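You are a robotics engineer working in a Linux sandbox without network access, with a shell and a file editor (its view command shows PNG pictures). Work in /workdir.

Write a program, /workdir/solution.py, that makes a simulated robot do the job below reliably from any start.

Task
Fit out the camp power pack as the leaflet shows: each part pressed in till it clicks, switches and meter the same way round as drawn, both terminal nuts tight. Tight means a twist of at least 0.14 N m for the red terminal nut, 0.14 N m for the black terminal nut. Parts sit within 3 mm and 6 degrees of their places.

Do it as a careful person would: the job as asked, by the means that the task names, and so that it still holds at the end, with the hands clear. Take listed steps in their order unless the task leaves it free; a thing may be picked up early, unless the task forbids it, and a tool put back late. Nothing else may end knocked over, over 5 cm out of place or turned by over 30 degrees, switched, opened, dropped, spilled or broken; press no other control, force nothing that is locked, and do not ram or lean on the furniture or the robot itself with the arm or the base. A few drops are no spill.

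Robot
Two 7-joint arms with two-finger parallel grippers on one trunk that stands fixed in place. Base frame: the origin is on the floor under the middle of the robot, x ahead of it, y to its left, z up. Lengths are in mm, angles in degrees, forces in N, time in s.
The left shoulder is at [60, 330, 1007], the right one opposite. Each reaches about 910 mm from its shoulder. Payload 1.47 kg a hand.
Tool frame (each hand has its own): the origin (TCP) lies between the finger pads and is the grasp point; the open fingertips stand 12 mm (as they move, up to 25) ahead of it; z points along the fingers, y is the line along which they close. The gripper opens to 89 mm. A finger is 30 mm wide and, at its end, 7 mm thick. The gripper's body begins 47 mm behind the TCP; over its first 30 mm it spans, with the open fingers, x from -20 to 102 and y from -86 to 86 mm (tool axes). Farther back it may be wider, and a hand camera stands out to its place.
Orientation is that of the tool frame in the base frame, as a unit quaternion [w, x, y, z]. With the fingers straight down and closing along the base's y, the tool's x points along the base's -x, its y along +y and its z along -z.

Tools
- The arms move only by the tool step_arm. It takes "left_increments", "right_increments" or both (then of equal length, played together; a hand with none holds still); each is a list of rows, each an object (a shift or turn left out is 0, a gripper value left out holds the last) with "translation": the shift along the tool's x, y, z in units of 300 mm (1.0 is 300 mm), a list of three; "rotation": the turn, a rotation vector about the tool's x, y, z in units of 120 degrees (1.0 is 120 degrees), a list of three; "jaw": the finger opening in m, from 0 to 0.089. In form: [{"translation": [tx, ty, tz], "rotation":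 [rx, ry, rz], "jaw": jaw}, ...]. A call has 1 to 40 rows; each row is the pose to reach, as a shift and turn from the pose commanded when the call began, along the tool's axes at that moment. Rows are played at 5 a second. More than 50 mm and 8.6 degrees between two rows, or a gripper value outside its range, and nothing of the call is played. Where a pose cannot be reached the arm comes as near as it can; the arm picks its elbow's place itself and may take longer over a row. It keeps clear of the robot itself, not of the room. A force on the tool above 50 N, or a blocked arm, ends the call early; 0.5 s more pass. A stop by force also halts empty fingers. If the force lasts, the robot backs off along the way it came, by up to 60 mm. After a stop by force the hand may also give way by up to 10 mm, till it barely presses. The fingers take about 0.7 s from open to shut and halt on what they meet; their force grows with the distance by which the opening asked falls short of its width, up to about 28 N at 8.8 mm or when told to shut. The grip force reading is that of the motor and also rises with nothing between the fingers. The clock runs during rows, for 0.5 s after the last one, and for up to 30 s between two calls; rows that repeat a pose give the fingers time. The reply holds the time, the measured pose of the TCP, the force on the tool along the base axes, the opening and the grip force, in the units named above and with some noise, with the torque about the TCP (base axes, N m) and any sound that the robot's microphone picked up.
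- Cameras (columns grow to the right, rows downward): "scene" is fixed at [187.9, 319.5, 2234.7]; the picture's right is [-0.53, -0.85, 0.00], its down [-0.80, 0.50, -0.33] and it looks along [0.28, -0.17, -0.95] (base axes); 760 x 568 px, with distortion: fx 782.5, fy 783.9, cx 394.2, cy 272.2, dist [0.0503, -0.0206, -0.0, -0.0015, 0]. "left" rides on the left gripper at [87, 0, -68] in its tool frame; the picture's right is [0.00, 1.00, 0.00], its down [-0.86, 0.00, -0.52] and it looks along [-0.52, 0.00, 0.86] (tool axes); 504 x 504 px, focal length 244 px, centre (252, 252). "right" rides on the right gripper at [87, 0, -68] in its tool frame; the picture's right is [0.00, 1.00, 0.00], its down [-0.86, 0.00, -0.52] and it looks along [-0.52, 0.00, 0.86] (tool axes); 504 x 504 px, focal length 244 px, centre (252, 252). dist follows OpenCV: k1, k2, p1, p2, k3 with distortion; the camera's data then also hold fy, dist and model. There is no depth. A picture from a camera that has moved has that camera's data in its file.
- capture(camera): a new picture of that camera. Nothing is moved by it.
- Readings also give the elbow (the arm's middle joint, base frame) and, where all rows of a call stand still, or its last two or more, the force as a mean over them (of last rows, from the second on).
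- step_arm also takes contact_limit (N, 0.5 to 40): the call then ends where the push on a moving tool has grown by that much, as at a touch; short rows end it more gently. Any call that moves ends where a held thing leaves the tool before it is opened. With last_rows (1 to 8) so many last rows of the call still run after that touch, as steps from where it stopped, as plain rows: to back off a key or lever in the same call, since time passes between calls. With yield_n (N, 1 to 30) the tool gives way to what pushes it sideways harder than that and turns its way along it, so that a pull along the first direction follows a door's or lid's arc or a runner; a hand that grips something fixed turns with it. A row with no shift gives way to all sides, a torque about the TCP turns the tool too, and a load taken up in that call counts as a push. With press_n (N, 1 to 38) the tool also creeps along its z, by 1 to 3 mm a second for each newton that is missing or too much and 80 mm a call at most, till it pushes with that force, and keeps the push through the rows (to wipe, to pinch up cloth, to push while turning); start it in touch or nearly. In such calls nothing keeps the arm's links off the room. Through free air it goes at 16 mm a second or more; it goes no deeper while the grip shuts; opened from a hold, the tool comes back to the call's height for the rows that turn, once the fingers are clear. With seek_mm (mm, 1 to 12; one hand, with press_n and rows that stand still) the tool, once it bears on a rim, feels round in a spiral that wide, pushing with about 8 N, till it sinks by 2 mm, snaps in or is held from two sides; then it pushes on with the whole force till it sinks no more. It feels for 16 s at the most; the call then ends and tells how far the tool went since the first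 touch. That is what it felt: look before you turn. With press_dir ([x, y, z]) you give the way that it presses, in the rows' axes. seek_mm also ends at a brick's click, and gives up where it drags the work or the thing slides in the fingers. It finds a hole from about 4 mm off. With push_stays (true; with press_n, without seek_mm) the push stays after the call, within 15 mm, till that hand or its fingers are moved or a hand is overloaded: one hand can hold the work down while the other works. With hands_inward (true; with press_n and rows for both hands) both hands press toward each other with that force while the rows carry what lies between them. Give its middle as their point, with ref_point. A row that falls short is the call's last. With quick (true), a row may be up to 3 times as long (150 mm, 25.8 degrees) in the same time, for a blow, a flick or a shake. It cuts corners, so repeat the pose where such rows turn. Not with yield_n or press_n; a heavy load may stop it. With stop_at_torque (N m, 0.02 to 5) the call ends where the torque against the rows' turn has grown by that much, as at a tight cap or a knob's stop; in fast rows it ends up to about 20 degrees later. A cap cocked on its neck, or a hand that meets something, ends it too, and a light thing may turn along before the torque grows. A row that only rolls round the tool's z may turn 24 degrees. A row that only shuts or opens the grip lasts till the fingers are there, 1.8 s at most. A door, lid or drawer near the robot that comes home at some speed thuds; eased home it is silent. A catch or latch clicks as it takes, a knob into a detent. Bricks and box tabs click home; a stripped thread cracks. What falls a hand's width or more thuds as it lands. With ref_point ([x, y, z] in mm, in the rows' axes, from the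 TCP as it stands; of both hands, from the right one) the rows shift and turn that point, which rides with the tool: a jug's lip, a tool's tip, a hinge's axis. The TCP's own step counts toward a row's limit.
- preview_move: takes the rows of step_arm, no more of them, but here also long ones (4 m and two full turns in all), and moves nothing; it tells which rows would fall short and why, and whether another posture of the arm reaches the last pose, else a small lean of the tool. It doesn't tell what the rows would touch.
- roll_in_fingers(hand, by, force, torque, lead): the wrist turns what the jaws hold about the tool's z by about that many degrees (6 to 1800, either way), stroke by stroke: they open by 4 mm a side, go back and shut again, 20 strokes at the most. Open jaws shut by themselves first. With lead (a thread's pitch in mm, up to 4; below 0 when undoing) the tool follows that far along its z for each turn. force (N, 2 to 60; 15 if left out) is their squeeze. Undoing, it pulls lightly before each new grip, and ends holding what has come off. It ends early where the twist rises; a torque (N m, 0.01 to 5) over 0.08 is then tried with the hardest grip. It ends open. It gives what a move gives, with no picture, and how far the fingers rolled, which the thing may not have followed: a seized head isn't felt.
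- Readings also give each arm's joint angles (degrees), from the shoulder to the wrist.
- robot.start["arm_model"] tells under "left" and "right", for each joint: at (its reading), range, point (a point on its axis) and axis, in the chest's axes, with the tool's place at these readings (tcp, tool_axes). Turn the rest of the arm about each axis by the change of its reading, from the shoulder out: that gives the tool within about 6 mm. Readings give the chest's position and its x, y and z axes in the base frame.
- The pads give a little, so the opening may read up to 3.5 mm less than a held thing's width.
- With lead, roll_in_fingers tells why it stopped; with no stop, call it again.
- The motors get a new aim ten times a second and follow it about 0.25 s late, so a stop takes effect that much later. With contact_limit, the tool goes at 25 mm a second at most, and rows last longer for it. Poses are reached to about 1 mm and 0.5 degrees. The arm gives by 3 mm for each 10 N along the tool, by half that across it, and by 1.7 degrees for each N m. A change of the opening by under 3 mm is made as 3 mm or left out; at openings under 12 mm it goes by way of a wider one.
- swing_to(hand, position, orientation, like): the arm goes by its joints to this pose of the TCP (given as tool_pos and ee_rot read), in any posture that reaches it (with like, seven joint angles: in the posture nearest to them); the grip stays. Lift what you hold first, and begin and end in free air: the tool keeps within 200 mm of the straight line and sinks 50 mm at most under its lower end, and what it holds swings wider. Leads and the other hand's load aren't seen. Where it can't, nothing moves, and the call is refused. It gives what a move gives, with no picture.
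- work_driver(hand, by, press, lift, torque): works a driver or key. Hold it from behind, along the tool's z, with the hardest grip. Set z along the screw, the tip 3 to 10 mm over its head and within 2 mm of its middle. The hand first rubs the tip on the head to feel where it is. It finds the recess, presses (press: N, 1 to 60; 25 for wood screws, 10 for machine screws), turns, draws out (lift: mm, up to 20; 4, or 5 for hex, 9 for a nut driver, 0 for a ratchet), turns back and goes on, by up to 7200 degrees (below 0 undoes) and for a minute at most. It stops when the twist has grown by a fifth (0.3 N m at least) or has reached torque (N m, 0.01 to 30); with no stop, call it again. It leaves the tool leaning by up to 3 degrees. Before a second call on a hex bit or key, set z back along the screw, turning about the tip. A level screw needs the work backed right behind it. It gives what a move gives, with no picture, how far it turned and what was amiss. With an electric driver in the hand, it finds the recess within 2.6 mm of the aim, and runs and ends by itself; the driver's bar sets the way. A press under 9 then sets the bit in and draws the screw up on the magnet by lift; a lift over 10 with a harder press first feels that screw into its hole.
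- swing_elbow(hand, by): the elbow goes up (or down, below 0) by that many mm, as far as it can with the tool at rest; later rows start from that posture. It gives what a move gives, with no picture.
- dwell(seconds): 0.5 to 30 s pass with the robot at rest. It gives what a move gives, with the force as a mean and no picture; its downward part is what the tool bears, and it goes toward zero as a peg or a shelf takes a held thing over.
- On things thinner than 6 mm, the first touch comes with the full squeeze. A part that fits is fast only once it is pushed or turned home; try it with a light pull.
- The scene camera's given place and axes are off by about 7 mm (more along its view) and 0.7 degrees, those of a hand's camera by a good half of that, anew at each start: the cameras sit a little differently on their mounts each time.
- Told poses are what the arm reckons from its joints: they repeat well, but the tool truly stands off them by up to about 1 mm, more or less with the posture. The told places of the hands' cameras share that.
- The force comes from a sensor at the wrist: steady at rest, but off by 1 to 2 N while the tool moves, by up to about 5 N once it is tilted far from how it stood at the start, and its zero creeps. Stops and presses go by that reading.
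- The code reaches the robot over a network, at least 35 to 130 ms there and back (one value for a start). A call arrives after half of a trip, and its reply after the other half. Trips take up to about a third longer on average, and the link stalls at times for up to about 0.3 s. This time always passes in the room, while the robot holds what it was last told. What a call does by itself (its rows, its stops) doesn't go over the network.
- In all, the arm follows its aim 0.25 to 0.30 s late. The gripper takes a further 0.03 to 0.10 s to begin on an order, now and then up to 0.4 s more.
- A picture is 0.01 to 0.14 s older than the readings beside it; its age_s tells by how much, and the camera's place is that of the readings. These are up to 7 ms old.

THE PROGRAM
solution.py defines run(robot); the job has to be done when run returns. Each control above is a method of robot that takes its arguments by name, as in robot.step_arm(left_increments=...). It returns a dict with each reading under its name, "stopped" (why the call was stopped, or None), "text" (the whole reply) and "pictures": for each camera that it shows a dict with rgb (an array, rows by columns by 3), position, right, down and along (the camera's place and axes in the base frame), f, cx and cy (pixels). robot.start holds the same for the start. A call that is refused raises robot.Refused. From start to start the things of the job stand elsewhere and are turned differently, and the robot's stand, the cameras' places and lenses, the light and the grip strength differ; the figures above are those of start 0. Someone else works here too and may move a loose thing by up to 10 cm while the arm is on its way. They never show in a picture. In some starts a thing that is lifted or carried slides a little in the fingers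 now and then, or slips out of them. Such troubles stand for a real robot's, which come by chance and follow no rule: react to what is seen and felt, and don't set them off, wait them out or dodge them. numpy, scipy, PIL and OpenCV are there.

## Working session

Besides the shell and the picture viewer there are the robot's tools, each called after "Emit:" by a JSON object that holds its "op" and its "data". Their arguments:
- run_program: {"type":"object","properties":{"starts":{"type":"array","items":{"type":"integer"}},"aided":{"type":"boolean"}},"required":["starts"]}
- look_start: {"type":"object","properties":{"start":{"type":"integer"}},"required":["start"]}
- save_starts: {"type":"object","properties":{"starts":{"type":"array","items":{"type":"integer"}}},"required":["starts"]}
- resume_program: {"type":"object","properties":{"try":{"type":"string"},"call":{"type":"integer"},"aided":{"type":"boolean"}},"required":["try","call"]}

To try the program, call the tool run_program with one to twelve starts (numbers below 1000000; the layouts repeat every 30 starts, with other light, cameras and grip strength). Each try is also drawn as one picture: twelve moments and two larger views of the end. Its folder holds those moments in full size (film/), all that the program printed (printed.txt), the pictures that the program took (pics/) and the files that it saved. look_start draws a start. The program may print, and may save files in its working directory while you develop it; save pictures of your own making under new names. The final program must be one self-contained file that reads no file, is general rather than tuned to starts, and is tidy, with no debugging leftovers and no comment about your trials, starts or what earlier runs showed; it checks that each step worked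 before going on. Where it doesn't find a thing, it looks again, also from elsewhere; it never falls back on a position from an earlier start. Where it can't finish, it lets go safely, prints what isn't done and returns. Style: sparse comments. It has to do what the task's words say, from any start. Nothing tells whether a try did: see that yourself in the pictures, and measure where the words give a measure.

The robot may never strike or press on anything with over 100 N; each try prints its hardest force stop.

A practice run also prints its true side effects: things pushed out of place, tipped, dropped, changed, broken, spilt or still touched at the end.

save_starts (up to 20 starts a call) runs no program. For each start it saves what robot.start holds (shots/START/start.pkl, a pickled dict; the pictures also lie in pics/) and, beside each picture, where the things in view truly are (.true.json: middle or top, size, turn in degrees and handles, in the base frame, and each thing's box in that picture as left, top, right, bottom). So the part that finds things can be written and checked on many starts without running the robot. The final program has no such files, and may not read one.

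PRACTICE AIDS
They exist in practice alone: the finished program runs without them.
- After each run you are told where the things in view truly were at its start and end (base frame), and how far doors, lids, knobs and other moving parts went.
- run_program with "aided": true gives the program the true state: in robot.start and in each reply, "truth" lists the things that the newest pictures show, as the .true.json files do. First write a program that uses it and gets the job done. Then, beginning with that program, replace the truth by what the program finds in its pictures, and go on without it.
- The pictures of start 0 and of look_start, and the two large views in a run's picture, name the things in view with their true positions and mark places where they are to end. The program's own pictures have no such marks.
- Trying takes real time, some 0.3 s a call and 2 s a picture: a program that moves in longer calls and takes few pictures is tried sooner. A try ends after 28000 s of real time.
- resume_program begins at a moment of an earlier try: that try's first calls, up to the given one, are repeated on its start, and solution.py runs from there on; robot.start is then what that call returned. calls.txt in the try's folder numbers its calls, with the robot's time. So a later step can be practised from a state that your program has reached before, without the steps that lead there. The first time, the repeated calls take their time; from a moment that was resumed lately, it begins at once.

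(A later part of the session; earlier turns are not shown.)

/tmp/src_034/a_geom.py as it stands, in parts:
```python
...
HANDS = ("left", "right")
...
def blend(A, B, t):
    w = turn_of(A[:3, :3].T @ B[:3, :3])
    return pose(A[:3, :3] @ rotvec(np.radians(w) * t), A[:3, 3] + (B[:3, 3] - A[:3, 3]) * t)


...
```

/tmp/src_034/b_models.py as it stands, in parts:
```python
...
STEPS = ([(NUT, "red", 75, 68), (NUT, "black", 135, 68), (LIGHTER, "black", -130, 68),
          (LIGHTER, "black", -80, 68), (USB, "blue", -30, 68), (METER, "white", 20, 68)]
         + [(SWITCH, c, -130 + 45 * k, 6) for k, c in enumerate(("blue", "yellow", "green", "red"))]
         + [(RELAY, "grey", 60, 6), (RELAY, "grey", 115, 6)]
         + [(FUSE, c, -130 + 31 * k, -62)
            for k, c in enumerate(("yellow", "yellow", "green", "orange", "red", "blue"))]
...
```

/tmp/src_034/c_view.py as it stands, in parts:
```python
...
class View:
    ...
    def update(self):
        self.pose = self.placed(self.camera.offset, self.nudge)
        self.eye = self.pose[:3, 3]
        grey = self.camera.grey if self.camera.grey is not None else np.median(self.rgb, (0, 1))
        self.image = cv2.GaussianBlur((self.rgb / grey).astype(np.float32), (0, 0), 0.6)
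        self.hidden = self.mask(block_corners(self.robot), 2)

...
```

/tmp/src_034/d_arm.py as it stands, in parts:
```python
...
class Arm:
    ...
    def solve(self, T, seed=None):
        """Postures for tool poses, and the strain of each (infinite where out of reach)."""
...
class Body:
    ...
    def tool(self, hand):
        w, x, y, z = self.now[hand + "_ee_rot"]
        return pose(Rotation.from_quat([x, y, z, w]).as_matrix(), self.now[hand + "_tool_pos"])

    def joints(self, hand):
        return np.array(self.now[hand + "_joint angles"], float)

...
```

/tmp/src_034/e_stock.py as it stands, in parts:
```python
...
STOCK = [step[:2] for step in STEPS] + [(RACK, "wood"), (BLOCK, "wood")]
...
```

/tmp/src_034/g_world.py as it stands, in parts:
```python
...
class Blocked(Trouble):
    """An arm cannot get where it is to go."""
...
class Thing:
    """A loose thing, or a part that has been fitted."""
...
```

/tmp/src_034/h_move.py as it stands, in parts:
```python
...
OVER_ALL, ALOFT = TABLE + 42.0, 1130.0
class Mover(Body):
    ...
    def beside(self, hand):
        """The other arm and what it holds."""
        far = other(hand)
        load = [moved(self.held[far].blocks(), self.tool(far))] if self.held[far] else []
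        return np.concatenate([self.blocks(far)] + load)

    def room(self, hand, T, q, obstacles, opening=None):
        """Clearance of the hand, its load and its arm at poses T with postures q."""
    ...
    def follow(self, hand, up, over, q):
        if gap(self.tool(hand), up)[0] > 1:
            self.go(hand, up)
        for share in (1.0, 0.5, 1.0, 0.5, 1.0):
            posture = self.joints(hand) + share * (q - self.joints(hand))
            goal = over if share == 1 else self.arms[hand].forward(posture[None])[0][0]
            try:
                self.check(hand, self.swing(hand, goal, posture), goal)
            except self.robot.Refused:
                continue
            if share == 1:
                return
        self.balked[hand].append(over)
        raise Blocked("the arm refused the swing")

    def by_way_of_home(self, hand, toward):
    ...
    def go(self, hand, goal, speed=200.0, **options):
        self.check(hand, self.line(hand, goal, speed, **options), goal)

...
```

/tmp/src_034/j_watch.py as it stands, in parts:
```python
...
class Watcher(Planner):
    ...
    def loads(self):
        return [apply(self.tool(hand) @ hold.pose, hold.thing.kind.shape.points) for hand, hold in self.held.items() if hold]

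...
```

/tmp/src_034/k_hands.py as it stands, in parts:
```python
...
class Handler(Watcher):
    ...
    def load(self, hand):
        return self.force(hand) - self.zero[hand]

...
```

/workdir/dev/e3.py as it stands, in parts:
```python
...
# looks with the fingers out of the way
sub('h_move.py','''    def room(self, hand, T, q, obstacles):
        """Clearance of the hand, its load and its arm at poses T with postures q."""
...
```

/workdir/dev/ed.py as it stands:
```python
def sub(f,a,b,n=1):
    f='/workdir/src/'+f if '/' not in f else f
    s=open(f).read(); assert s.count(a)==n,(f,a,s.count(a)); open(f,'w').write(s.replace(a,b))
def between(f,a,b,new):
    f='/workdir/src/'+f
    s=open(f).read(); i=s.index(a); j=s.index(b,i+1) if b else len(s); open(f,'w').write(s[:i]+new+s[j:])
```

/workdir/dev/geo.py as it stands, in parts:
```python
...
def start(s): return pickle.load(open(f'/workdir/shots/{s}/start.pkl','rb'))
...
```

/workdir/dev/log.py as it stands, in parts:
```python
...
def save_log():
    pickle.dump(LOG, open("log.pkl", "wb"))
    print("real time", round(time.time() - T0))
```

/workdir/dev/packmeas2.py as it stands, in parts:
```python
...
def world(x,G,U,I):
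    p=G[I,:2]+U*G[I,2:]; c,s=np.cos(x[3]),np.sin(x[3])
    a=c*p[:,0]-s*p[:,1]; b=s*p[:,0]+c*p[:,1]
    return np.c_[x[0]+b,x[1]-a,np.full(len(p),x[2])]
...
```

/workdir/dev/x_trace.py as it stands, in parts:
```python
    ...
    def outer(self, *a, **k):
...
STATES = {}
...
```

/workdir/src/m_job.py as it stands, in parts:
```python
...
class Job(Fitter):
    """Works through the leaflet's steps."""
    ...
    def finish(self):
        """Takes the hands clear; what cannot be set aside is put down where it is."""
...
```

```bash
cd /workdir/dev; export OMP_NUM_THREADS=1; cat > /tmp/e.py <<'E'
from ed import *
sub('h_move.py','''        self.balked[hand].append(over)
        raise Blocked("the arm refused the swing")
''','''        if not self.line_is_free(hand, over, q):
            self.balked[hand].append(over)
            raise Blocked("the arm refused the swing")
        self.go(hand, over)

    def line_is_free(self, hand, goal, q):
        """True if the arm can take the tool straight to a pose with its posture."""
        shares = np.linspace(0, 1, 25)
        T = np.array([blend(self.tool(hand), goal, share) for share in shares])
        path, strain = self.arms[hand].solve(T, self.joints(hand) + np.outer(shares, q - self.joints(hand)))
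        obstacles = np.concatenate([self.world.obstacles(floor=OVER_ALL), self.beside(hand)])
        return (np.isfinite(strain).all() and np.abs(np.diff(path, axis=0)).max() < 15
                and self.room(hand, T, path, obstacles).min() > 15)
''')
E
PYTHONPATH=. python /tmp/e.py
cat > mk_resume.py <<'E'
# mk_resume.py RUN CALL FIRST_STEP LAST_STEP -> dev/x_resume.py
import sys,pickle,base64
run,call,a,b=sys.argv[1],*map(int,sys.argv[2:5]); S=pickle.load(open(f'/workdir/runs/{run}/states.pkl','rb'))
blob=base64.b64encode(pickle.dumps((S['model'],S[f'call{call}']))).decode()
open('/workdir/dev/x_resume.py','w').write(f'''import base64
def _run(robot):
    model, s = pickle.loads(base64.b64decode("{blob}"))
    robot.start.update(model)
    m = Job(robot); w = m.world; kinds = {{k.name: k for k, _ in STOCK}}
    w.pack, w.leaflet, w.table = s["pack"], s["leaflet"], s["table"]
    for k, c, T, f in s["things"]:
        t = Thing(kinds[k], c, T); t.fitted = f; t.fit = 0.7; w.things.append(t)
    for h in HANDS:
        m.cameras[h].offset, m.cameras[h].grey = s["cameras"][h]
    for step in STEPS[{a}:{b + 1}]:
        m.step(*step)
    m.finish()
def run(robot):
    try:
        _run(robot)
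    except Exception:
        print(traceback.format_exc()[-900:])
    pickle.dump(STATES, open("states.pkl", "wb"))
    save_log()
''')
E
python mk_resume.py 034_start83 488 6 9; cd ..; python dev/build.py all log.py x_trace.py x_resume.py; sed -n '486,490p' runs/034_start83/calls.txt
```

```text
3010 lines
486 792.0 s step_arm
487 793.2 s step_arm
488 794.4 s step_arm
489 797.3 s swing_to
490 798.5 s step_arm
```

Emit:
{"op": "resume_program", "data": {"try": "034_start83", "call": 488}}

```text
start 83: the program ran to its end; ended at 1188 s after 271 calls; force stops 0; side effects: none; picture: runs/035_start83/film.png
truly, at the start (base frame, mm): yellow blade fuse middle [867.0, 389.0, 744.0], turned 97.0 degrees; yellow blade fuse middle [752.0, 176.0, 744.0], turned -176.0 degrees; green blade fuse middle [540.0, 175.0, 744.0], turned -113.0 degrees; orange blade fuse middle [530.0, 323.0, 744.0], turned -175.0 degrees; red blade fuse middle [555.0, 85.0, 744.0], turned -22.0 degrees; blue blade fuse middle [701.0, 230.0, 744.0], turned 146.0 degrees; blue switch module middle [693.0, 395.0, 751.0], turned 0.0 degrees; yellow switch module middle [668.0, 155.0, 751.0], turned -158.0 degrees; green switch module middle [604.0, 400.0, 751.0], turned 63.0 degrees; red switch module middle [530.0, 269.0, 751.0], turned 114.0 degrees; lighter outlet middle [599.0, -610.0, 754.0], turned -140.0 degrees; lighter outlet middle [556.0, -34.0, 754.0], turned -106.0 degrees; usb outlet middle [556.0, -318.0, 754.0], turned 36.0 degrees; volt meter middle [766.0, -359.0, 754.0], turned 122.0 degrees; grey relay middle [536.0, -106.0, 754.0], turned 119.0 degrees; grey relay middle [560.0, -189.0, 754.0], turned 30.0 degrees
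truly, at the end (base frame, mm): yellow blade fuse middle [867.0, 389.0, 744.0], turned 97.0 degrees; yellow blade fuse middle [752.0, 176.0, 744.0], turned -176.0 degrees; green blade fuse middle [540.0, 175.0, 744.0], turned -113.0 degrees; orange blade fuse middle [530.0, 323.0, 744.0], turned -175.0 degrees; red blade fuse middle [555.0, 85.0, 744.0], turned -22.0 degrees; blue blade fuse middle [701.0, 230.0, 744.0], turned 146.0 degrees; blue switch module middle [711.0, 30.0, 824.0], turned -90.0 degrees; yellow switch module middle [711.0, -15.0, 823.0], turned -90.0 degrees; green switch module middle [711.0, -60.0, 823.0], turned -89.0 degrees; red switch module middle [711.0, -105.0, 823.0], turned -90.0 degrees; lighter outlet middle [773.0, -20.0, 823.0], turned 133.0 degrees; lighter outlet middle [773.0, 30.0, 823.0], turned -152.0 degrees; usb outlet middle [773.0, -70.0, 823.0], turned -90.0 degrees; volt meter middle [773.0, -120.0, 823.0], turned -90.0 degrees; grey relay middle [536.0, -106.0, 754.0], turned 119.0 degrees; grey relay middle [560.0, -189.0, 754.0], turned 30.0 degrees
blue switch: the arm refused the swing
yellow switch: the arm refused the swing
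red switch: the arm refused the swing
real time 1353
```

```bash
cd /workdir && ls -la && ls src dev && wc -l src/*.py && ls runs | tail -15
```

```text
total 192
drwxr-xr-x   9 agent agent   4096 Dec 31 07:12 .
drwxr-xr-x  22 root  root    4096 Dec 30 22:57 ..
drwx------   3 agent agent   4096 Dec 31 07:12 .config
drwxr-xr-x   3 agent agent   4096 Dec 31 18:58 dev
drwxr-xr-x   2 agent agent   4096 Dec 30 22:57 pics
drwxr-xr-x 137 agent agent   4096 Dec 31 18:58 runs
drwxr-xr-x  32 agent agent   4096 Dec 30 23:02 shots
-rw-r--r--   1 agent agent 156169 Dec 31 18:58 solution.py
drwxr-xr-x   2 agent agent   4096 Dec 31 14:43 src
drwxr-xr-x   3 agent agent   4096 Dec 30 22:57 start0
dev:
allplans.sh
build.py
cal2.pkl
chk.py
dims.py
dims2.py
dims3.py
drops.pkl
e1.py
e2.py
e3.py
e4.py
e5.py
ed.py
ev.sh
ex1.py
ex2.py
ex3.py
f.sh
fits.py
geo.py
held.pkl
lib0.py
log.py
mk_drops.py
mk_resume.py
mkheld.py
off.py
ortho.py
packmeas.py
packmeas2.py
packs.pkl
pics.py
seg.sh
sheet.py
t_arm.py
t_cal.py
t_cov.py
t_cov2.py
t_cov3.py
t_cov5.py
t_cov6.py
t_drops.py
t_expo.py
t_falls.py
t_grasp.py
t_held.py
t_hov.py
t_loc.py
t_margin.py
t_pack.py
t_pics.py
t_plan.py
t_q.py
t_regather.py
t_regcmp.py
t_rests.py
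t_scan.py
t_show.py
t_stock.py
t_survey.py
t_table.py
t_tmp.py
t_why.py
t_yaw.py
t_yaw2.py
t_yaw3.py
t_yaw4.py
tr.sh
worlds
x_base.py
x_cov.py
x_drag.py
x_e1.py
x_e2.py
x_e3.py
x_e4.py
x_fault.py
x_hand.py
x_phys.py
x_prev.py
x_resume.py
x_survey.py
x_trace.py
x_w1.py

src:
a_geom.py
b_models.py
c_view.py
d_arm.py
e_find.py
e_stock.py
f_grasp.py
g_world.py
h_move.py
i_plan.py
j_watch.py
k_hands.py
l_fit.py
m_job.py
   258 src/a_geom.py
   106 src/b_models.py
   211 src/c_view.py
   182 src/d_arm.py
   104 src/e_find.py
   232 src/e_stock.py
   113 src/f_grasp.py
   107 src/g_world.py
   174 src/h_move.py
   397 src/i_plan.py
   260 src/j_watch.py
   259 src/k_hands.py
   249 src/l_fit.py
   112 src/m_job.py
  2764 total
033_start76
033_start77
033_start78
033_start79
034_start80
034_start81
034_start82
034_start83
034_start84
034_start85
034_start86
034_start87
034_start88
034_start89
035_start83
```

```bash
cd /workdir && cat src/h_move.py
```

```text
# ---------------------------------------------------------------- getting about

OVER_ALL, ALOFT = TABLE + 42.0, 1130.0


class Mover(Body):
    """Takes the hands from place to place, clear of everything known."""

    def __init__(self, robot):
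        super().__init__(robot)
        self.world = World([self.arms[h].shoulder for h in HANDS])
        self.held = dict.fromkeys(HANDS)
        self.hints, self.fallen, self.mislaid, self.balked = [], [], [], {hand: [] for hand in HANDS}

    def beside(self, hand):
        """The other arm and what it holds."""
        far = other(hand)
        load = [moved(self.held[far].blocks(), self.tool(far))] if self.held[far] else []
        return np.concatenate([self.blocks(far)] + load)

    def room(self, hand, T, q, obstacles, opening=None):
        """Clearance of the hand, its load and its arm at poses T with postures q."""
        load = [self.held[hand].blocks()] if self.held[hand] else []
        blocks = np.concatenate([hand_blocks(opening or self.opening(hand))] + load)
        groups = moved(blocks, np.asarray(T).reshape(-1, 4, 4))
        if q is not None:
            groups = np.concatenate([groups, self.arms[hand].links(q)], 1)
        return clearance(groups, obstacles)

    def raised(self, hand, T, q, level):
        """The pose lifted to a height, drawn in where the arm is stretched, and its posture."""
        rise = level - T[2, 3]
        if rise < 2:
            return T, q
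        outward = unit((T[:3, 3] - self.arms[hand].shoulder) * (1, 1, 0))
        poses = [shift(*(rise * (EZ - pull * outward))) @ T for pull in (0, 0.25, 0.6, -0.3)]
        postures, strain = self.arms[hand].solve(poses, q)
        best = np.argmin(strain + (0, 0.5, 1, 1))
        return (poses[best], postures[best]) if np.isfinite(strain[best]) else (None, None)

    def route(self, hand, goal, q, margin=20.0):
        """Lowest way to a pose: straight up, a swing of the joints, straight down."""
        arm, start = self.arms[hand], self.tool(hand)
        coarse, fine = (np.concatenate([self.world.obstacles(floor=z), self.beside(hand)]) for z in (OVER_ALL, TABLE))
        low, high = sorted((start[2, 3], goal[2, 3]))
        for level in np.r_[np.arange(low, high, 45), high + np.array([0, 30, 60, 100, 150, 210, 280])]:
            up, q_up = self.raised(hand, start, self.joints(hand), level)
            over, q_over = self.raised(hand, goal, q, level)
            if up is None or over is None:
                continue
            path = np.linspace(q_up, q_over, 3 + int(np.abs(q_over - q_up).max() / 3))
            T = arm.forward(path)[0]
            astray = np.linalg.norm(T[:, :3, 3] - np.linspace(up[:3, 3], over[:3, 3], len(T)), axis=1).max()
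            if astray > 190 or T[:, 2, 3].min() < min(up[2, 3], over[2, 3]) - 45:
                continue
            if arm.apart(T).min() < 240 or self.room(hand, T, path, coarse).min() < margin:
                continue
            legs = [self.room(hand, [blend(a, b, t) for t in np.linspace(0, 1, 9)], None, fine)
                    for a, b in ((start, up), (goal, over))]
            if all(leg.min() > min(leg[0], 4) - 1 for leg in legs):
                return up, over, q_over
        return None

    def travel(self, hand, goal, q=None):
        q, strain = (a[0] for a in self.arms[hand].solve(goal, q))
        if not np.isfinite(strain):
            raise Blocked("out of reach")
        if max(gap(self.tool(hand), goal)) < 1:
            return
        way = self.route(hand, goal, q)
        if way is None:
            self.by_way_of_home(hand, q)
            way = self.route(hand, goal, q)
        if way is None:
            self.balked[hand].append(goal)
            raise Blocked("no free way")
        self.follow(hand, *way)
        if gap(way[1], goal)[0] > 1:
            self.go(hand, goal)

    def follow(self, hand, up, over, q):
        if gap(self.tool(hand), up)[0] > 1:
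            self.go(hand, up)
        for share in (1.0, 0.5, 1.0, 0.5, 1.0):
            posture = self.joints(hand) + share * (q - self.joints(hand))
            goal = over if share == 1 else self.arms[hand].forward(posture[None])[0][0]
            try:
                self.check(hand, self.swing(hand, goal, posture), goal)
            except self.robot.Refused:
                continue
            if share == 1:
                return
        if not self.line_is_free(hand, over, q):
            self.balked[hand].append(over)
            raise Blocked("the arm refused the swing")
        self.go(hand, over)

    def line_is_free(self, hand, goal, q):
        """True if the arm can take the tool straight to a pose with its posture."""
        shares = np.linspace(0, 1, 25)
        T = np.array([blend(self.tool(hand), goal, share) for share in shares])
        path, strain = self.arms[hand].solve(T, self.joints(hand) + np.outer(shares, q - self.joints(hand)))
        obstacles = np.concatenate([self.world.obstacles(floor=OVER_ALL), self.beside(hand)])
        return (np.isfinite(strain).all() and np.abs(np.diff(path, axis=0)).max() < 15
                and self.room(hand, T, path, obstacles).min() > 15)

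    def by_way_of_home(self, hand, toward):
        """Goes to a roomy posture halfway, for moves that no single swing makes."""
        arm = self.arms[hand]
        for share, (q2, q4) in itertools.product((0.5, 0.0), ((0, 95), (-20, 115), (-15, 85))):
            middle = self.joints(hand) + share * (toward - self.joints(hand))
            q = np.array([middle[0] + middle[2], q2, 0, q4, 0, 180 - q2 - q4, middle[6]])
            way = self.route(hand, arm.forward(q[None])[0][0], q)
            if way is not None:
                return self.follow(hand, *way)

    def check(self, hand, reply, goal=None):
        """Raises Trouble if the hand has lost hold of its load or has not got to the goal."""
        hold = self.held[hand]
        if hold and (self.opening(hand) < hold.width - 4 or "left the tool" in (reply["stopped"] or "")):
            self.jaws(hand, 0)
            if self.opening(hand) > 4:
                hold.width = self.opening(hand)
                raise Trouble(f"the {hold.thing} turned in the fingers")
            self.held[hand] = None
            self.fallen.append((hold.thing, self.tool(hand)[:3, 3]))
            self.jaws(hand, 8)
            raise Trouble(f"the {hold.thing} slipped out of the fingers")
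        if goal is not None and (reply["stopped"] or np.any(np.array(gap(self.tool(hand), goal)) > (6, 3))):
            self.balked[hand].append(goal)
            raise Blocked(f"the {hand} arm stopped short")

    def go(self, hand, goal, speed=200.0, **options):
        self.check(hand, self.line(hand, goal, speed, **options), goal)

    def park(self, hand):
        arm = self.arms[hand]
        side = np.sign(arm.shoulder[1])
        home = pose(tool_axes(56 * side), arm.shoulder * (1, 1, 0) + (190, 280 * side, 1060))
        if gap(self.tool(hand), home)[0] > 20:
            try:
                self.travel(hand, home)
            except Blocked:
                self.untangle(hand, home)
                self.travel(hand, home)

    def untangle(self, hand, home):
        """Goes up high, where the robot may find its own way to a plain posture."""
        self.check(hand, self.line(hand, shift(z=max(ALOFT - self.tool(hand)[2, 3], 0)) @ self.tool(hand), 100))
        for goal in (self.tool(hand), shift(z=ALOFT - home[2, 3]) @ home) if self.tool(hand)[2, 3] > ALOFT - 50 else ():
            with contextlib.suppress(self.robot.Refused):
                self.check(hand, self.swing(hand, goal, self.arms[hand].solve(goal)[0][0]))

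    def look(self, hand, target, distance, sides, tilts=(31, 15, 0)):
        """Takes a picture of a spot from the first of these ways that is open."""
        poses = []
        for tilt, side in itertools.product(tilts, sides):
            R = tool_axes(side, tilt)
            poses.append(pose(R, target - R @ (LENS[:3, 3] + distance * LENS[:3, 2])))
        q, strain = self.arms[hand].solve(poses)
        obstacles = np.concatenate([self.world.obstacles(None, OVER_ALL), self.beside(hand)])
        free = self.room(hand, poses, q, obstacles, WIDE_OPEN) > 22
        for k in np.argsort(strain + 0.25 * np.arange(len(poses)))[:12]:
            if free[k] and np.isfinite(strain[k]):
                try:
                    self.travel(hand, poses[k], q[k])
                except Blocked:
                    continue
                if not self.held[hand] and self.opening(hand) < 70:
                    self.jaws(hand, WIDE_OPEN)
                return self.picture(hand)
        return None
```

```bash
cd /workdir && cat src/i_plan.py
```

```text
# ---------------------------------------------------------------- planning

STAND_OFF = 75.0
PLAY = (14.0, 7.0)

# The cover, held near one end, serves as a stick to push things out from behind the pack.
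STICK = Grasp(pose(tool_axes(180, 46), (70, 0, 14)) @ shift(z=-tip(42)), 42.0, 1.0)


def mouth(kind):
    """Height of a part's origin over the face where it first meets its place."""
    return {NUT: 17.0, COVER: 17.0}.get(kind, 0.0)


class Planner(Mover):
    """Chooses hands, grasps and the way from the table to a place on the pack."""

    def __init__(self, robot):
        super().__init__(robot)
        self.site, self.known, self.stick_hand = None, {}, None

    def aim_at(self, x, y):
        self.site, self.known, self.balked = shift(x, y), {}, {hand: [] for hand in HANDS}

    def remembered(self, key, work):
            self.known[key] = work()

    def rate(self, hand, poses, openings, skip=None, margin=0.0, back=STAND_OFF):
        """Costs of tool poses that are come at along the fingers, and the postures that far back."""
        arm, poses = self.arms[hand], np.asarray(poses)
        q, cost = np.zeros((len(poses), 7)), np.full(len(poses), np.inf)
        k = np.flatnonzero(np.linalg.norm(poses[:, :3, 3] - 200 * poses[:, :3, 2] - arm.shoulder, axis=1) < 780)
        q[k], cost[k] = arm.solve(poses[k])
        k = np.flatnonzero(np.isfinite(cost))
        if len(k):
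            links = arm.links(q[k])
            q[k], strain = arm.solve(poses[k] @ shift(z=-back), q[k])
            openings = np.broadcast_to(openings, len(poses))[k]
            hands = moved(np.array([hand_blocks(round(o, 1), back) for o in openings]), poses[k])
            tips = clearance(hands[:, :4], self.world.obstacles(skip, TABLE - 20), 15 + margin) - margin - 1
            rest = clearance(np.concatenate([hands[:, 4:], links], 1), self.world.obstacles(skip), 30 + margin) - margin - 3
            cost[k] = np.where((tips > 0) & (rest > 0), np.maximum(cost[k], strain) + 2 * np.exp(-np.abs(tips) / 2.5)
                               + 2 * np.exp(-np.abs(rest) / 6), np.inf)
        for T in self.balked[hand]:
            alike = np.einsum("nij,ij->n", poses[:, :3, :3], T[:3, :3]) > 2.9
            cost += (0.7 + 2.3 * alike) * (np.linalg.norm(poses[:, :2, 3] - T[:2, 3], axis=1) < 70)
        return q, cost

    def detour(self, hand, poses):
        """A cost for leaving the hand's present pose."""
        return np.array([min(3.0, d / 25 + a / 15) for d, a in (gap(self.tool(hand), T) for T in poses)])

    def seating(self, hand, kind, grasps, widths, short=0.0):
        """Postures, costs and strokes for fitting a part held in each of these ways, each way round."""
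        seats = self.world.pack @ self.site @ shift(z=short - kind.sink) @ symmetries(kind)
        poses = np.array([seats @ G for G in grasps]).reshape(-1, 4, 4)
        lift = kind.sink + mouth(kind) + 15
        q, cost = self.rate(hand, poses, np.repeat(widths, len(seats)) + 9, back=lift)
        k = np.flatnonzero(np.isfinite(cost))
        q[k], strain = self.arms[hand].solve(shift(z=lift + 10) @ poses[k], q[k])
        cost[k] = np.maximum(cost[k], strain + 5 * ramp(q[k, 3], 48, 36))
        q, cost = q.reshape(len(grasps), -1, 7), cost.reshape(len(grasps), -1)
        strokes = self.strokes(q, cost) if kind is NUT else np.full(cost.shape, np.inf)
        return q, cost + np.where(strokes >= 45, 150 / np.maximum(strokes, 1), np.inf), strokes

    @staticmethod
    def strokes(q, cost):
        """How far the hand can turn clockwise from each way round."""
        free = (cost < cost.min(1, keepdims=True) + 2.0)
        free = free & np.roll(free, 1, 1) & (np.abs(q - np.roll(q, 1, 1)).max(2) < 30)
        return 15 * np.cumprod([np.roll(free, k, 1) for k in range(16)], 0).sum(0)

    def head_costs(self, hand, kind):
        """The cost of fitting a part with each head grasp."""
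        grasps = head_grasps(kind)
        return self.remembered((hand, kind), lambda: [g.cost for g in grasps] + self.seating(
            hand, kind, [g.pose for g in grasps], [g.width for g in grasps])[1].min(1))

    def station(self, kind, grasps, openings):
        """Where a part passes best between hands at these poses in its frame: cost, pose, postures."""
        a, b = (grasps[h][:3, 2] for h in HANDS)
        if not 30 < angle(a, b) < 165:
            return np.inf, None, None
        frame = np.column_stack([unit(np.cross(b - a, -a - b)), unit(b - a), unit(-a - b)]).T
        spots, drop = self.remembered("stations", self.stations)
        turns = [rot(EZ, yaw) @ rot(EY, pitch) @ frame for yaw in (0, 30, -30) for pitch in (0, -20)]
        X = np.array([pose(R, spot + 80 * (kind is COVER) * EZ) for spot in spots for R in turns])
        cost, q = np.repeat(drop, len(turns)), {}
        if kind is COVER:
            cost[clearance(moved(kind.shape.blocks, X), self.world.obstacles(None, OVER_ALL)) < 25] = np.inf
        for hand in HANDS:
            k = np.flatnonzero(np.isfinite(cost))
            q[hand] = np.zeros((len(X), 7))
            q[hand][k], more = self.rate(hand, X[k] @ grasps[hand], openings[hand], margin=22)
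            cost[k] += more
        for k in np.argsort(cost)[:10]:
            if np.isfinite(cost[k]):
                arms = {h: self.arms[h].links(q[h][k][None]) for h in HANDS}
                if clearance(arms["left"], arms["right"][0])[0] > 40:
                    return cost[k], X[k], {h: q[h][k] for h in HANDS}
        return np.inf, None, None

    def stations(self):
        """Spots for a handover, and a cost for the fall that a part could take from each."""
        spots = np.array(list(itertools.product(range(300, 620, 75), range(-280, 281, 80), (835, 885, 940))), float)
        spots = spots[(self.world.within(spots) > 70) & (clearance(
            np.array([[block(p - 30, p + 30)] for p in spots]), self.world.obstacles()) > 22)]
        over_pack = np.all(np.abs(apply(inv(self.world.pack), spots)[:, :2]) < (190, 130), axis=1)
        cost = (spots[:, 2] - 835) / 120 + 0.6 * over_pack + np.abs(spots[:, 1]) / 600 + ramp(self.world.within(spots), 170, 70)
        order = np.argsort(cost)
        order = np.r_[order[~over_pack[order]][:24], order[over_pack[order]][:8]]
        return spots[order], cost[order]

    def passing(self, giver, kind, grasp, width, stay=False):
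        """The best way to hand over a part held at `grasp`: cost, the taker's grasp, pose, postures."""
        taker = other(giver)
        heads = [g.turned(S) for g in head_grasps(kind) for S in symmetries(kind)]
        cost = np.repeat(self.head_costs(taker, kind), kind.turns or 24)
        reaching = moved(np.array([hand_blocks(round(g.width + 12, 1), 40.0) for g in heads]),
                         np.array([g.pose for g in heads]))
        apart = clearance(reaching, moved(hand_blocks(round(width + 8, 1), 40.0), grasp), 15.0)
        cost = np.where(apart > 0.3, cost + 3 * np.exp(-np.abs(apart) / 3), np.inf)
        if stay:
            X = self.tool(giver) @ inv(grasp)
            poses = np.array([X @ g.pose for g in heads])
            here = cost + self.detour(taker, poses @ shift(z=-STAND_OFF))
            k = np.argmin(here)
            if here[k] < cost.min() + 2.5 and np.isfinite(self.arms[taker].solve(poses[k], self.joints(taker))[1][0]):
                return here[k], heads[k], X, None
        best = (np.inf, None, None, None)
        for k in np.argsort(cost)[:5]:
            if cost[k] + 2 < best[0]:
                more, X, q = self.station(kind, {giver: grasp, taker: heads[k].pose},
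                                          {giver: width + 8, taker: heads[k].width + 12})
                if cost[k] + more < best[0]:
                    best = (cost[k] + more, heads[k], X, q)
        return best

    def leads(self, hand, thing, every_way=True):
        """Grasps of a resting part that lead on to its place, each with a function for the cost of the rest."""
        kind = thing.kind
        if self.stick_hand:
            return [(STICK.turned(S), lambda: 1.0) for S in symmetries(kind) if hand == self.stick_hand]
        if thing.upright:
            return [(g.turned(S), lambda cost=cost: cost) for g, cost in zip(head_grasps(kind), self.head_costs(hand, kind))
                    for S in symmetries(kind)[:None if every_way else 1] if np.isfinite(cost)]
        if not np.isfinite(self.head_costs(other(hand), kind).min()):
            return []
        return [(g, lambda g=g: g.cost + self.remembered((hand, g), lambda: self.passing(hand, kind, g.pose, g.width)[0]) / 2)
                for g in table_grasps(kind, thing.rest, True)]

    def picks(self, hand, thing, grasps, stay):
        """For each grasp: the cost of taking the thing so, the opening to come with and the posture."""
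        poses = np.array([thing.pose @ g.pose for g in grasps])
        widths = np.array([g.width for g in grasps])
        q, cost = self.rate(hand, np.repeat(poses, 2, 0), (widths[:, None] + PLAY).ravel())
        narrow = cost.reshape(-1, 2).argmin(1)
        k = 2 * np.arange(len(grasps)) + narrow
        eyes = (poses @ shift(z=-STAND_OFF) @ LENS)[:, :3, 3]
        slant = np.degrees(np.arccos(unit(eyes - thing.middle)[:, 2]))
        blind = first_hit(moved(PACK.blocks[:1], self.world.pack), thing.middle, eyes - thing.middle) < 1
        cost = cost[k] + ramp(slant, 35, 70) * 1.5 + 1.5 * blind
        if stay:
            cost = cost + (self.detour(hand, poses @ shift(z=-STAND_OFF)) if hand == stay else 3.0)
        return cost, widths + np.array(PLAY)[narrow], q[k]

    def direct_plan(self, thing, stay=None):
        """The best pick from which a part goes on to its place without being put down."""
        options = []
        for hand in () if self.world.in_doubt(thing) else HANDS:
            leads = self.leads(hand, thing)
            if leads:
                costs, openings, q = self.picks(hand, thing, [g for g, _ in leads], stay)
                options += [(Plan(cost, thing, hand, g, opening, posture), then)
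                            for cost, (g, then), opening, posture in zip(costs, leads, openings, q) if np.isfinite(cost)]
        best = Plan(np.inf)
        for plan, then in sorted(options, key=lambda option: option[0].cost + option[0].grasp.cost):
            if plan.cost + plan.grasp.cost + 1.5 * (not thing.upright) < best.cost:
                plan.cost += then()
                best = min(best, plan, key=by_cost)
        return best

    def any_picks(self, thing, stay=None):
        """For each hand, its best few ways to lift a thing at all."""
        loose = loose_grasps(thing.kind, thing.rest)
        found = {hand: [] for hand in HANDS}
        for grasps in [table_grasps(thing.kind, thing.rest, False)] + [loose[k:k + 500] for k in range(0, len(loose), 500)]:
            best = min([p.cost for plans in found.values() for p in plans], default=np.inf)
            for hand in HANDS if grasps and min(g.cost for g in grasps) + 1.5 < best else ():
                found[hand] += [Plan(cost + g.cost, thing, hand, g, opening, q)
                                for g, cost, opening, q in zip(grasps, *self.picks(hand, thing, grasps, stay)) if cost < np.inf]
        return {hand: sorted(plans, key=by_cost)[:6] for hand, plans in found.items() if plans}

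    def far_from(self, hand, spots):
        """A cost for working at spots far from a shoulder, or right under it."""
        reach = np.linalg.norm((spots - self.arms[hand].shoulder)[:, :2], axis=1)
        return 3 * ramp(reach, 620, 790) + 9 * ramp(reach, 760, 850) + 3 * ramp(reach, 320, 200)

    def free_spots(self, thing):
        """Spots on the table with room for a thing, and a cost for each."""
        spots = apply(self.world.pack, square((0, -158, 0), 20, 32.0).reshape(-1, 3)) * (1, 1, 0) + TABLE * EZ
        inside = self.world.within(spots)
        spots, inside = spots[inside > 40], inside[inside > 40]
        room = clearance(np.array([[block(p + (-20, -20, 2), p + (20, 20, 30))] for p in spots]),
                         self.world.obstacles(thing, TABLE - 100), 100.0)
        wanted = 25 + thing.kind.radius * (1.0 if thing.kind is not COVER else 0.6)
        cost = 2 * ramp(room, wanted, 15) + 2 * ramp(inside, 140, 40) + np.linalg.norm(spots - thing.middle, axis=1) / 500
        return spots[room > 15], cost[room > 15]

    def berths(self, thing, rest, spots, cost):
        """Resting poses at the cheapest of some spots, turned every way, and their costs."""
        order = np.argsort(cost)[:16]
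        if not len(order):
            return np.zeros((0, 4, 4)), cost
        poses = np.array([pose(rot(EZ, yaw), spots[k]) @ rest for k in order for yaw in range(0, 360, 30)])
        blocks = moved(thing.kind.shape.blocks, poses)
        inside = self.world.within(block_corners(blocks[:, 0]).reshape(-1, 3)).reshape(len(poses), -1).min(1)
        free = (inside > 15) & (clearance(blocks, self.world.obstacles(thing, TABLE - 100)) > 14)
        return poses[free], np.repeat(cost[order], 12)[free]

    def shift_plan(self, thing, stay=None, aside=None):
        """The best way to put a thing down elsewhere: where it can be taken on from, or away from a spot."""
        starts, upright = self.any_picks(thing, stay), thing.upright
        spots, cost = self.free_spots(thing)
        if not starts:
            return Plan(np.inf)
        onward = {None: []}
        if aside is None:
            cost = cost + 9 * ramp(np.linalg.norm(spots - thing.middle, axis=1), 60, 30) * (not upright)
            for hand in HANDS:
                leads = [(then(), g) for g, then in self.leads(hand, thing, upright and thing.kind.turns) if g.cost < 2.2 or upright]
                onward[hand] = sorted((lead for lead in leads if lead[0] < np.inf), key=lambda lead: lead[0])[:4]
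        else:
            cost = cost + 9 * ramp(np.linalg.norm(spots - aside, axis=1), 150, 100)
        best = Plan(np.inf)
        for (hand, plans), (then, leads) in itertools.product(starts.items(), onward.items()):
            if then and not leads:
                continue
            reach = self.far_from(hand, spots) + (self.far_from(then, spots) if then else self.far_from(other(hand), spots) / 4)
            poses, after = self.berths(thing, thing.kind.rests[thing.rest], spots, cost + reach / 2)
            if not len(poses):
                continue
            if then:
                after = after + np.min([more + self.rate(then, poses @ g.pose, g.width + PLAY[0], thing)[1] for more, g in leads], 0)
            elif aside is None:
                after = after + 14.0
            order = np.argsort(after)[:60]
            for plan in plans:
                if plan.cost + after[order[0]] + 2 < best.cost:
                    total = plan.cost + after[order] + 2 + 0.7 * self.rate(
                        hand, poses[order] @ plan.grasp.pose, plan.grasp.width + PLAY[0], thing)[1]
                    if total.min() < best.cost:
                        best = Plan(total.min(), thing, hand, plan.grasp, plan.opening, plan.q, poses[order[np.argmin(total)]])
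        return best

    def clearing_plan(self, thing):
        """The best way to take away a neighbour that keeps the fingers from a thing."""
        best = Plan(np.inf)
        for near in self.world.loose():
            apart = clearance(thing.blocks()[None], near.blocks())[0]
            if near is not thing and near.kind not in (RACK, BLOCK) and apart < 40:
                self.world.things.remove(near)
                freed = [plans[0].cost for plans in self.any_picks(thing).values()]
                self.world.things.append(near)
                plan = self.shift_plan(near, aside=thing.middle)
                plan.cost += min(freed, default=30.0 + apart) + 4
                best = min(best, plan, key=by_cost)
        return best

    def havens(self, thing):
        """Straight moves that bring a thing to where it can be lifted, each with a cost."""
        world, moves, costs = self.world, [], []
        firm = world.obstacles([t for t in world.loose() if t.kind not in (RACK, BLOCK)], TABLE - 100)
        for turn in range(0, 360, 15):
            steps = np.outer(np.arange(0, 301, 20), world.pack[:3, :3] @ rot(EZ, turn) @ EX)
            blocks = moved(thing.blocks(), [shift(*step) for step in steps])
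            room, company = clearance(blocks, firm), clearance(blocks, world.obstacles(thing, TABLE - 100))
            free = np.cumprod((room > min(room[0], 10) - 1) & (world.within(thing.middle + steps) > 45))
            crowded = np.maximum.accumulate(company < min(company[0], 8) - 1)
            chosen = [k for k in range(2, len(steps), 2) if free[k]]
            moves += list(steps[chosen])
            costs += list(chosen * np.array(0.15) + 5 * crowded[chosen])
        if not moves:
            return []
        sides = heading(thing.pose[:3, 0]) + (np.array([-12, 0, 12]) if thing.kind is COVER else np.arange(0, 180, 30))
        probes = np.array([pose(tool_axes(side + back, lean), (0, 0, 7 + lean / 4)) @ shift(z=-tip(40))
                           for side in sides for back in (0, 180) for lean in (0, 18, 32)])
        spots = np.array([shift(*(thing.middle + move)[:2], TABLE) for move in moves])
        ease = np.min([self.rate(hand, (spots[:, None] @ probes).reshape(-1, 4, 4), 50, thing)[1] for hand in HANDS], 0)
        ease = ease.reshape(len(moves), len(sides), -1).min(2)
        costs = costs + np.minimum(ease, 9).mean(1)
        return [(costs[k], moves[k]) for k in np.argsort(costs) if np.isfinite(ease[k]).sum() >= 2]

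    @staticmethod
    def drag_poses(thing, way):
        """Poses in which the shut fingers bear on a thing's flat top, and their costs."""
        P = np.vstack(thing.bodies())
        top = P[P[:, 2] > P[:, 2].max() - 0.3]
        if len(top) < 4 or np.linalg.svd(top - top.mean(0))[1][1] < 5 * np.sqrt(len(top)):
            return np.zeros((0, 4, 4)), np.zeros(0)
        spot = top.mean(0) + 50 * (thing.kind is COVER) * (way @ thing.pose[:3, 0]) * thing.pose[:3, 0]
        turns = [tool_axes(side, lean) for side in range(0, 360, 30) for lean in (0, 15, 26, 36, 46, -15, -26, -36)]
        poses = np.array([pose(R, spot - lowest(hand_blocks(0.0)[:2], R)) for R in turns])
        return poses, 1.5 * (1 + poses[:, 2, 2])

    @staticmethod
    def push_poses(thing, way, stick):
        """Poses in which a flat side of the shut fingers or of the stick stands behind a thing, and their costs."""
        if stick:
            end = apply(inv(STICK.pose), corners((-95, -21, 0), (-95, 21, 24)))
        else:
            end = corners((-15, -7, tip(0)), (15, 7, tip(0)))
        across, poses, costs = np.cross(EZ, way), [], []
        behind = ((np.vstack(thing.bodies()) - thing.middle) @ way).min()
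        tilts = (0, 7, -7, 13, -13, 20, -20) + (30, -30) * (not stick)
        for turn, tilt, room in itertools.product(range(0, 360, 90), tilts, (9, 4)):
            R = rot(way, tilt) @ tool_axes(heading(way) + turn, -44 * stick)
            P = end @ R.T
            spot = thing.middle + way * (behind - room - (P @ way).max()) - across * (P @ across).mean()
            poses.append(pose(R, (*spot[:2], TABLE + 2.5 - P[:, 2].min())))
            costs.append((42 - np.ptp(P @ across)) / 7 + (tilt / 16) ** 2 + 9 - room)
        return np.array(poses), np.array(costs)

    def stick_cost(self, hand):
        covers = [t for t in self.world.loose() if t.kind is COVER]
        self.stick_hand = hand
        cost = self.plan(covers).cost if covers else np.inf
        self.stick_hand = None
        return cost + 1

    def slide_plan(self, thing):
        """The best way to move a thing that cannot be lifted along the table."""
        best, obstacles = Plan(np.inf), self.world.obstacles(thing, TABLE - 20)
        stick, havens = moved(COVER.shape.blocks, inv(STICK.pose)), self.havens(thing)[:40]
        means = ["drag"] if thing.kind is COVER else ["drag", "push", "stick"]
        for by, hand in itertools.product(means, HANDS):
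            base = 12 + (self.stick_cost(hand) if by == "stick" and havens else 0)
            for cost, move in havens:
                if base + cost >= best.cost:
                    break
                starts, total = self.drag_poses(thing, unit(move)) if by == "drag" else self.push_poses(thing, unit(move), by == "stick")
                total, worst = total + base + cost, np.zeros(len(starts))
                for share in (0, 1, 0.5, 0.25, 0.75):
                    k = np.flatnonzero(total + worst < best.cost)
                    if len(k):
                        poses = shift(*(share * move)) @ starts[k]
                        rated = self.rate(hand, poses, STICK.width * (by == "stick"), thing, back=20)[1]
                        if by == "stick":
                            rated[clearance(moved(stick, poses), obstacles) < 3] = np.inf
                        worst[k] = np.maximum(worst[k], rated)
                total += worst
                if len(total) and total.min() < best.cost:
                    best = Slide(total.min(), thing, hand, by, starts[np.argmin(total)], move)
        return best

    def plan(self, things, stay=None):
        """The next move that brings one of these parts nearer to its place."""
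        best = min((self.direct_plan(t, stay) for t in things), key=by_cost)
        if best.cost > 7.5:
            best = min([best] + [self.shift_plan(t, stay) for t in things], key=by_cost)
        if best.cost > 17:
            best = min([best] + [way(t) for t in things for way in (self.clearing_plan, self.slide_plan)], key=by_cost)
        if not np.isfinite(best.cost) and not self.stick_hand:
            near = [t for t in self.world.loose() if t not in things and t.kind not in (RACK, BLOCK, COVER)
                    and np.linalg.norm(t.middle - things[0].middle) < 130]
            strays = [t for t in self.world.loose() if t not in things and self.world.on_pack(t.middle)]
            best = min([best] + [self.slide_plan(t) for t in near if t not in strays]
                       + [self.shift_plan(t, stay, self.world.pack[:3, 3]) for t in strays], key=by_cost)
        return best


def by_cost(plan):
    return plan.cost


class Plan:
    """A pick; with a target, the thing is only to be put down there."""

    def __init__(self, cost, thing=None, hand=None, grasp=None, opening=None, q=None, target=None):
        self.cost, self.thing, self.hand, self.grasp = cost, thing, hand, grasp
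        self.opening, self.q, self.target = opening, q, target

    @property
    def pose(self):
        return self.thing.pose @ self.grasp.pose


class Slide:
    """A move of a thing along the table, by a tool that starts at a pose."""

    def __init__(self, cost, thing, hand, means, start, move):
        self.cost, self.thing, self.hand = cost, thing, hand
        self.means, self.start, self.move = means, start, move
```

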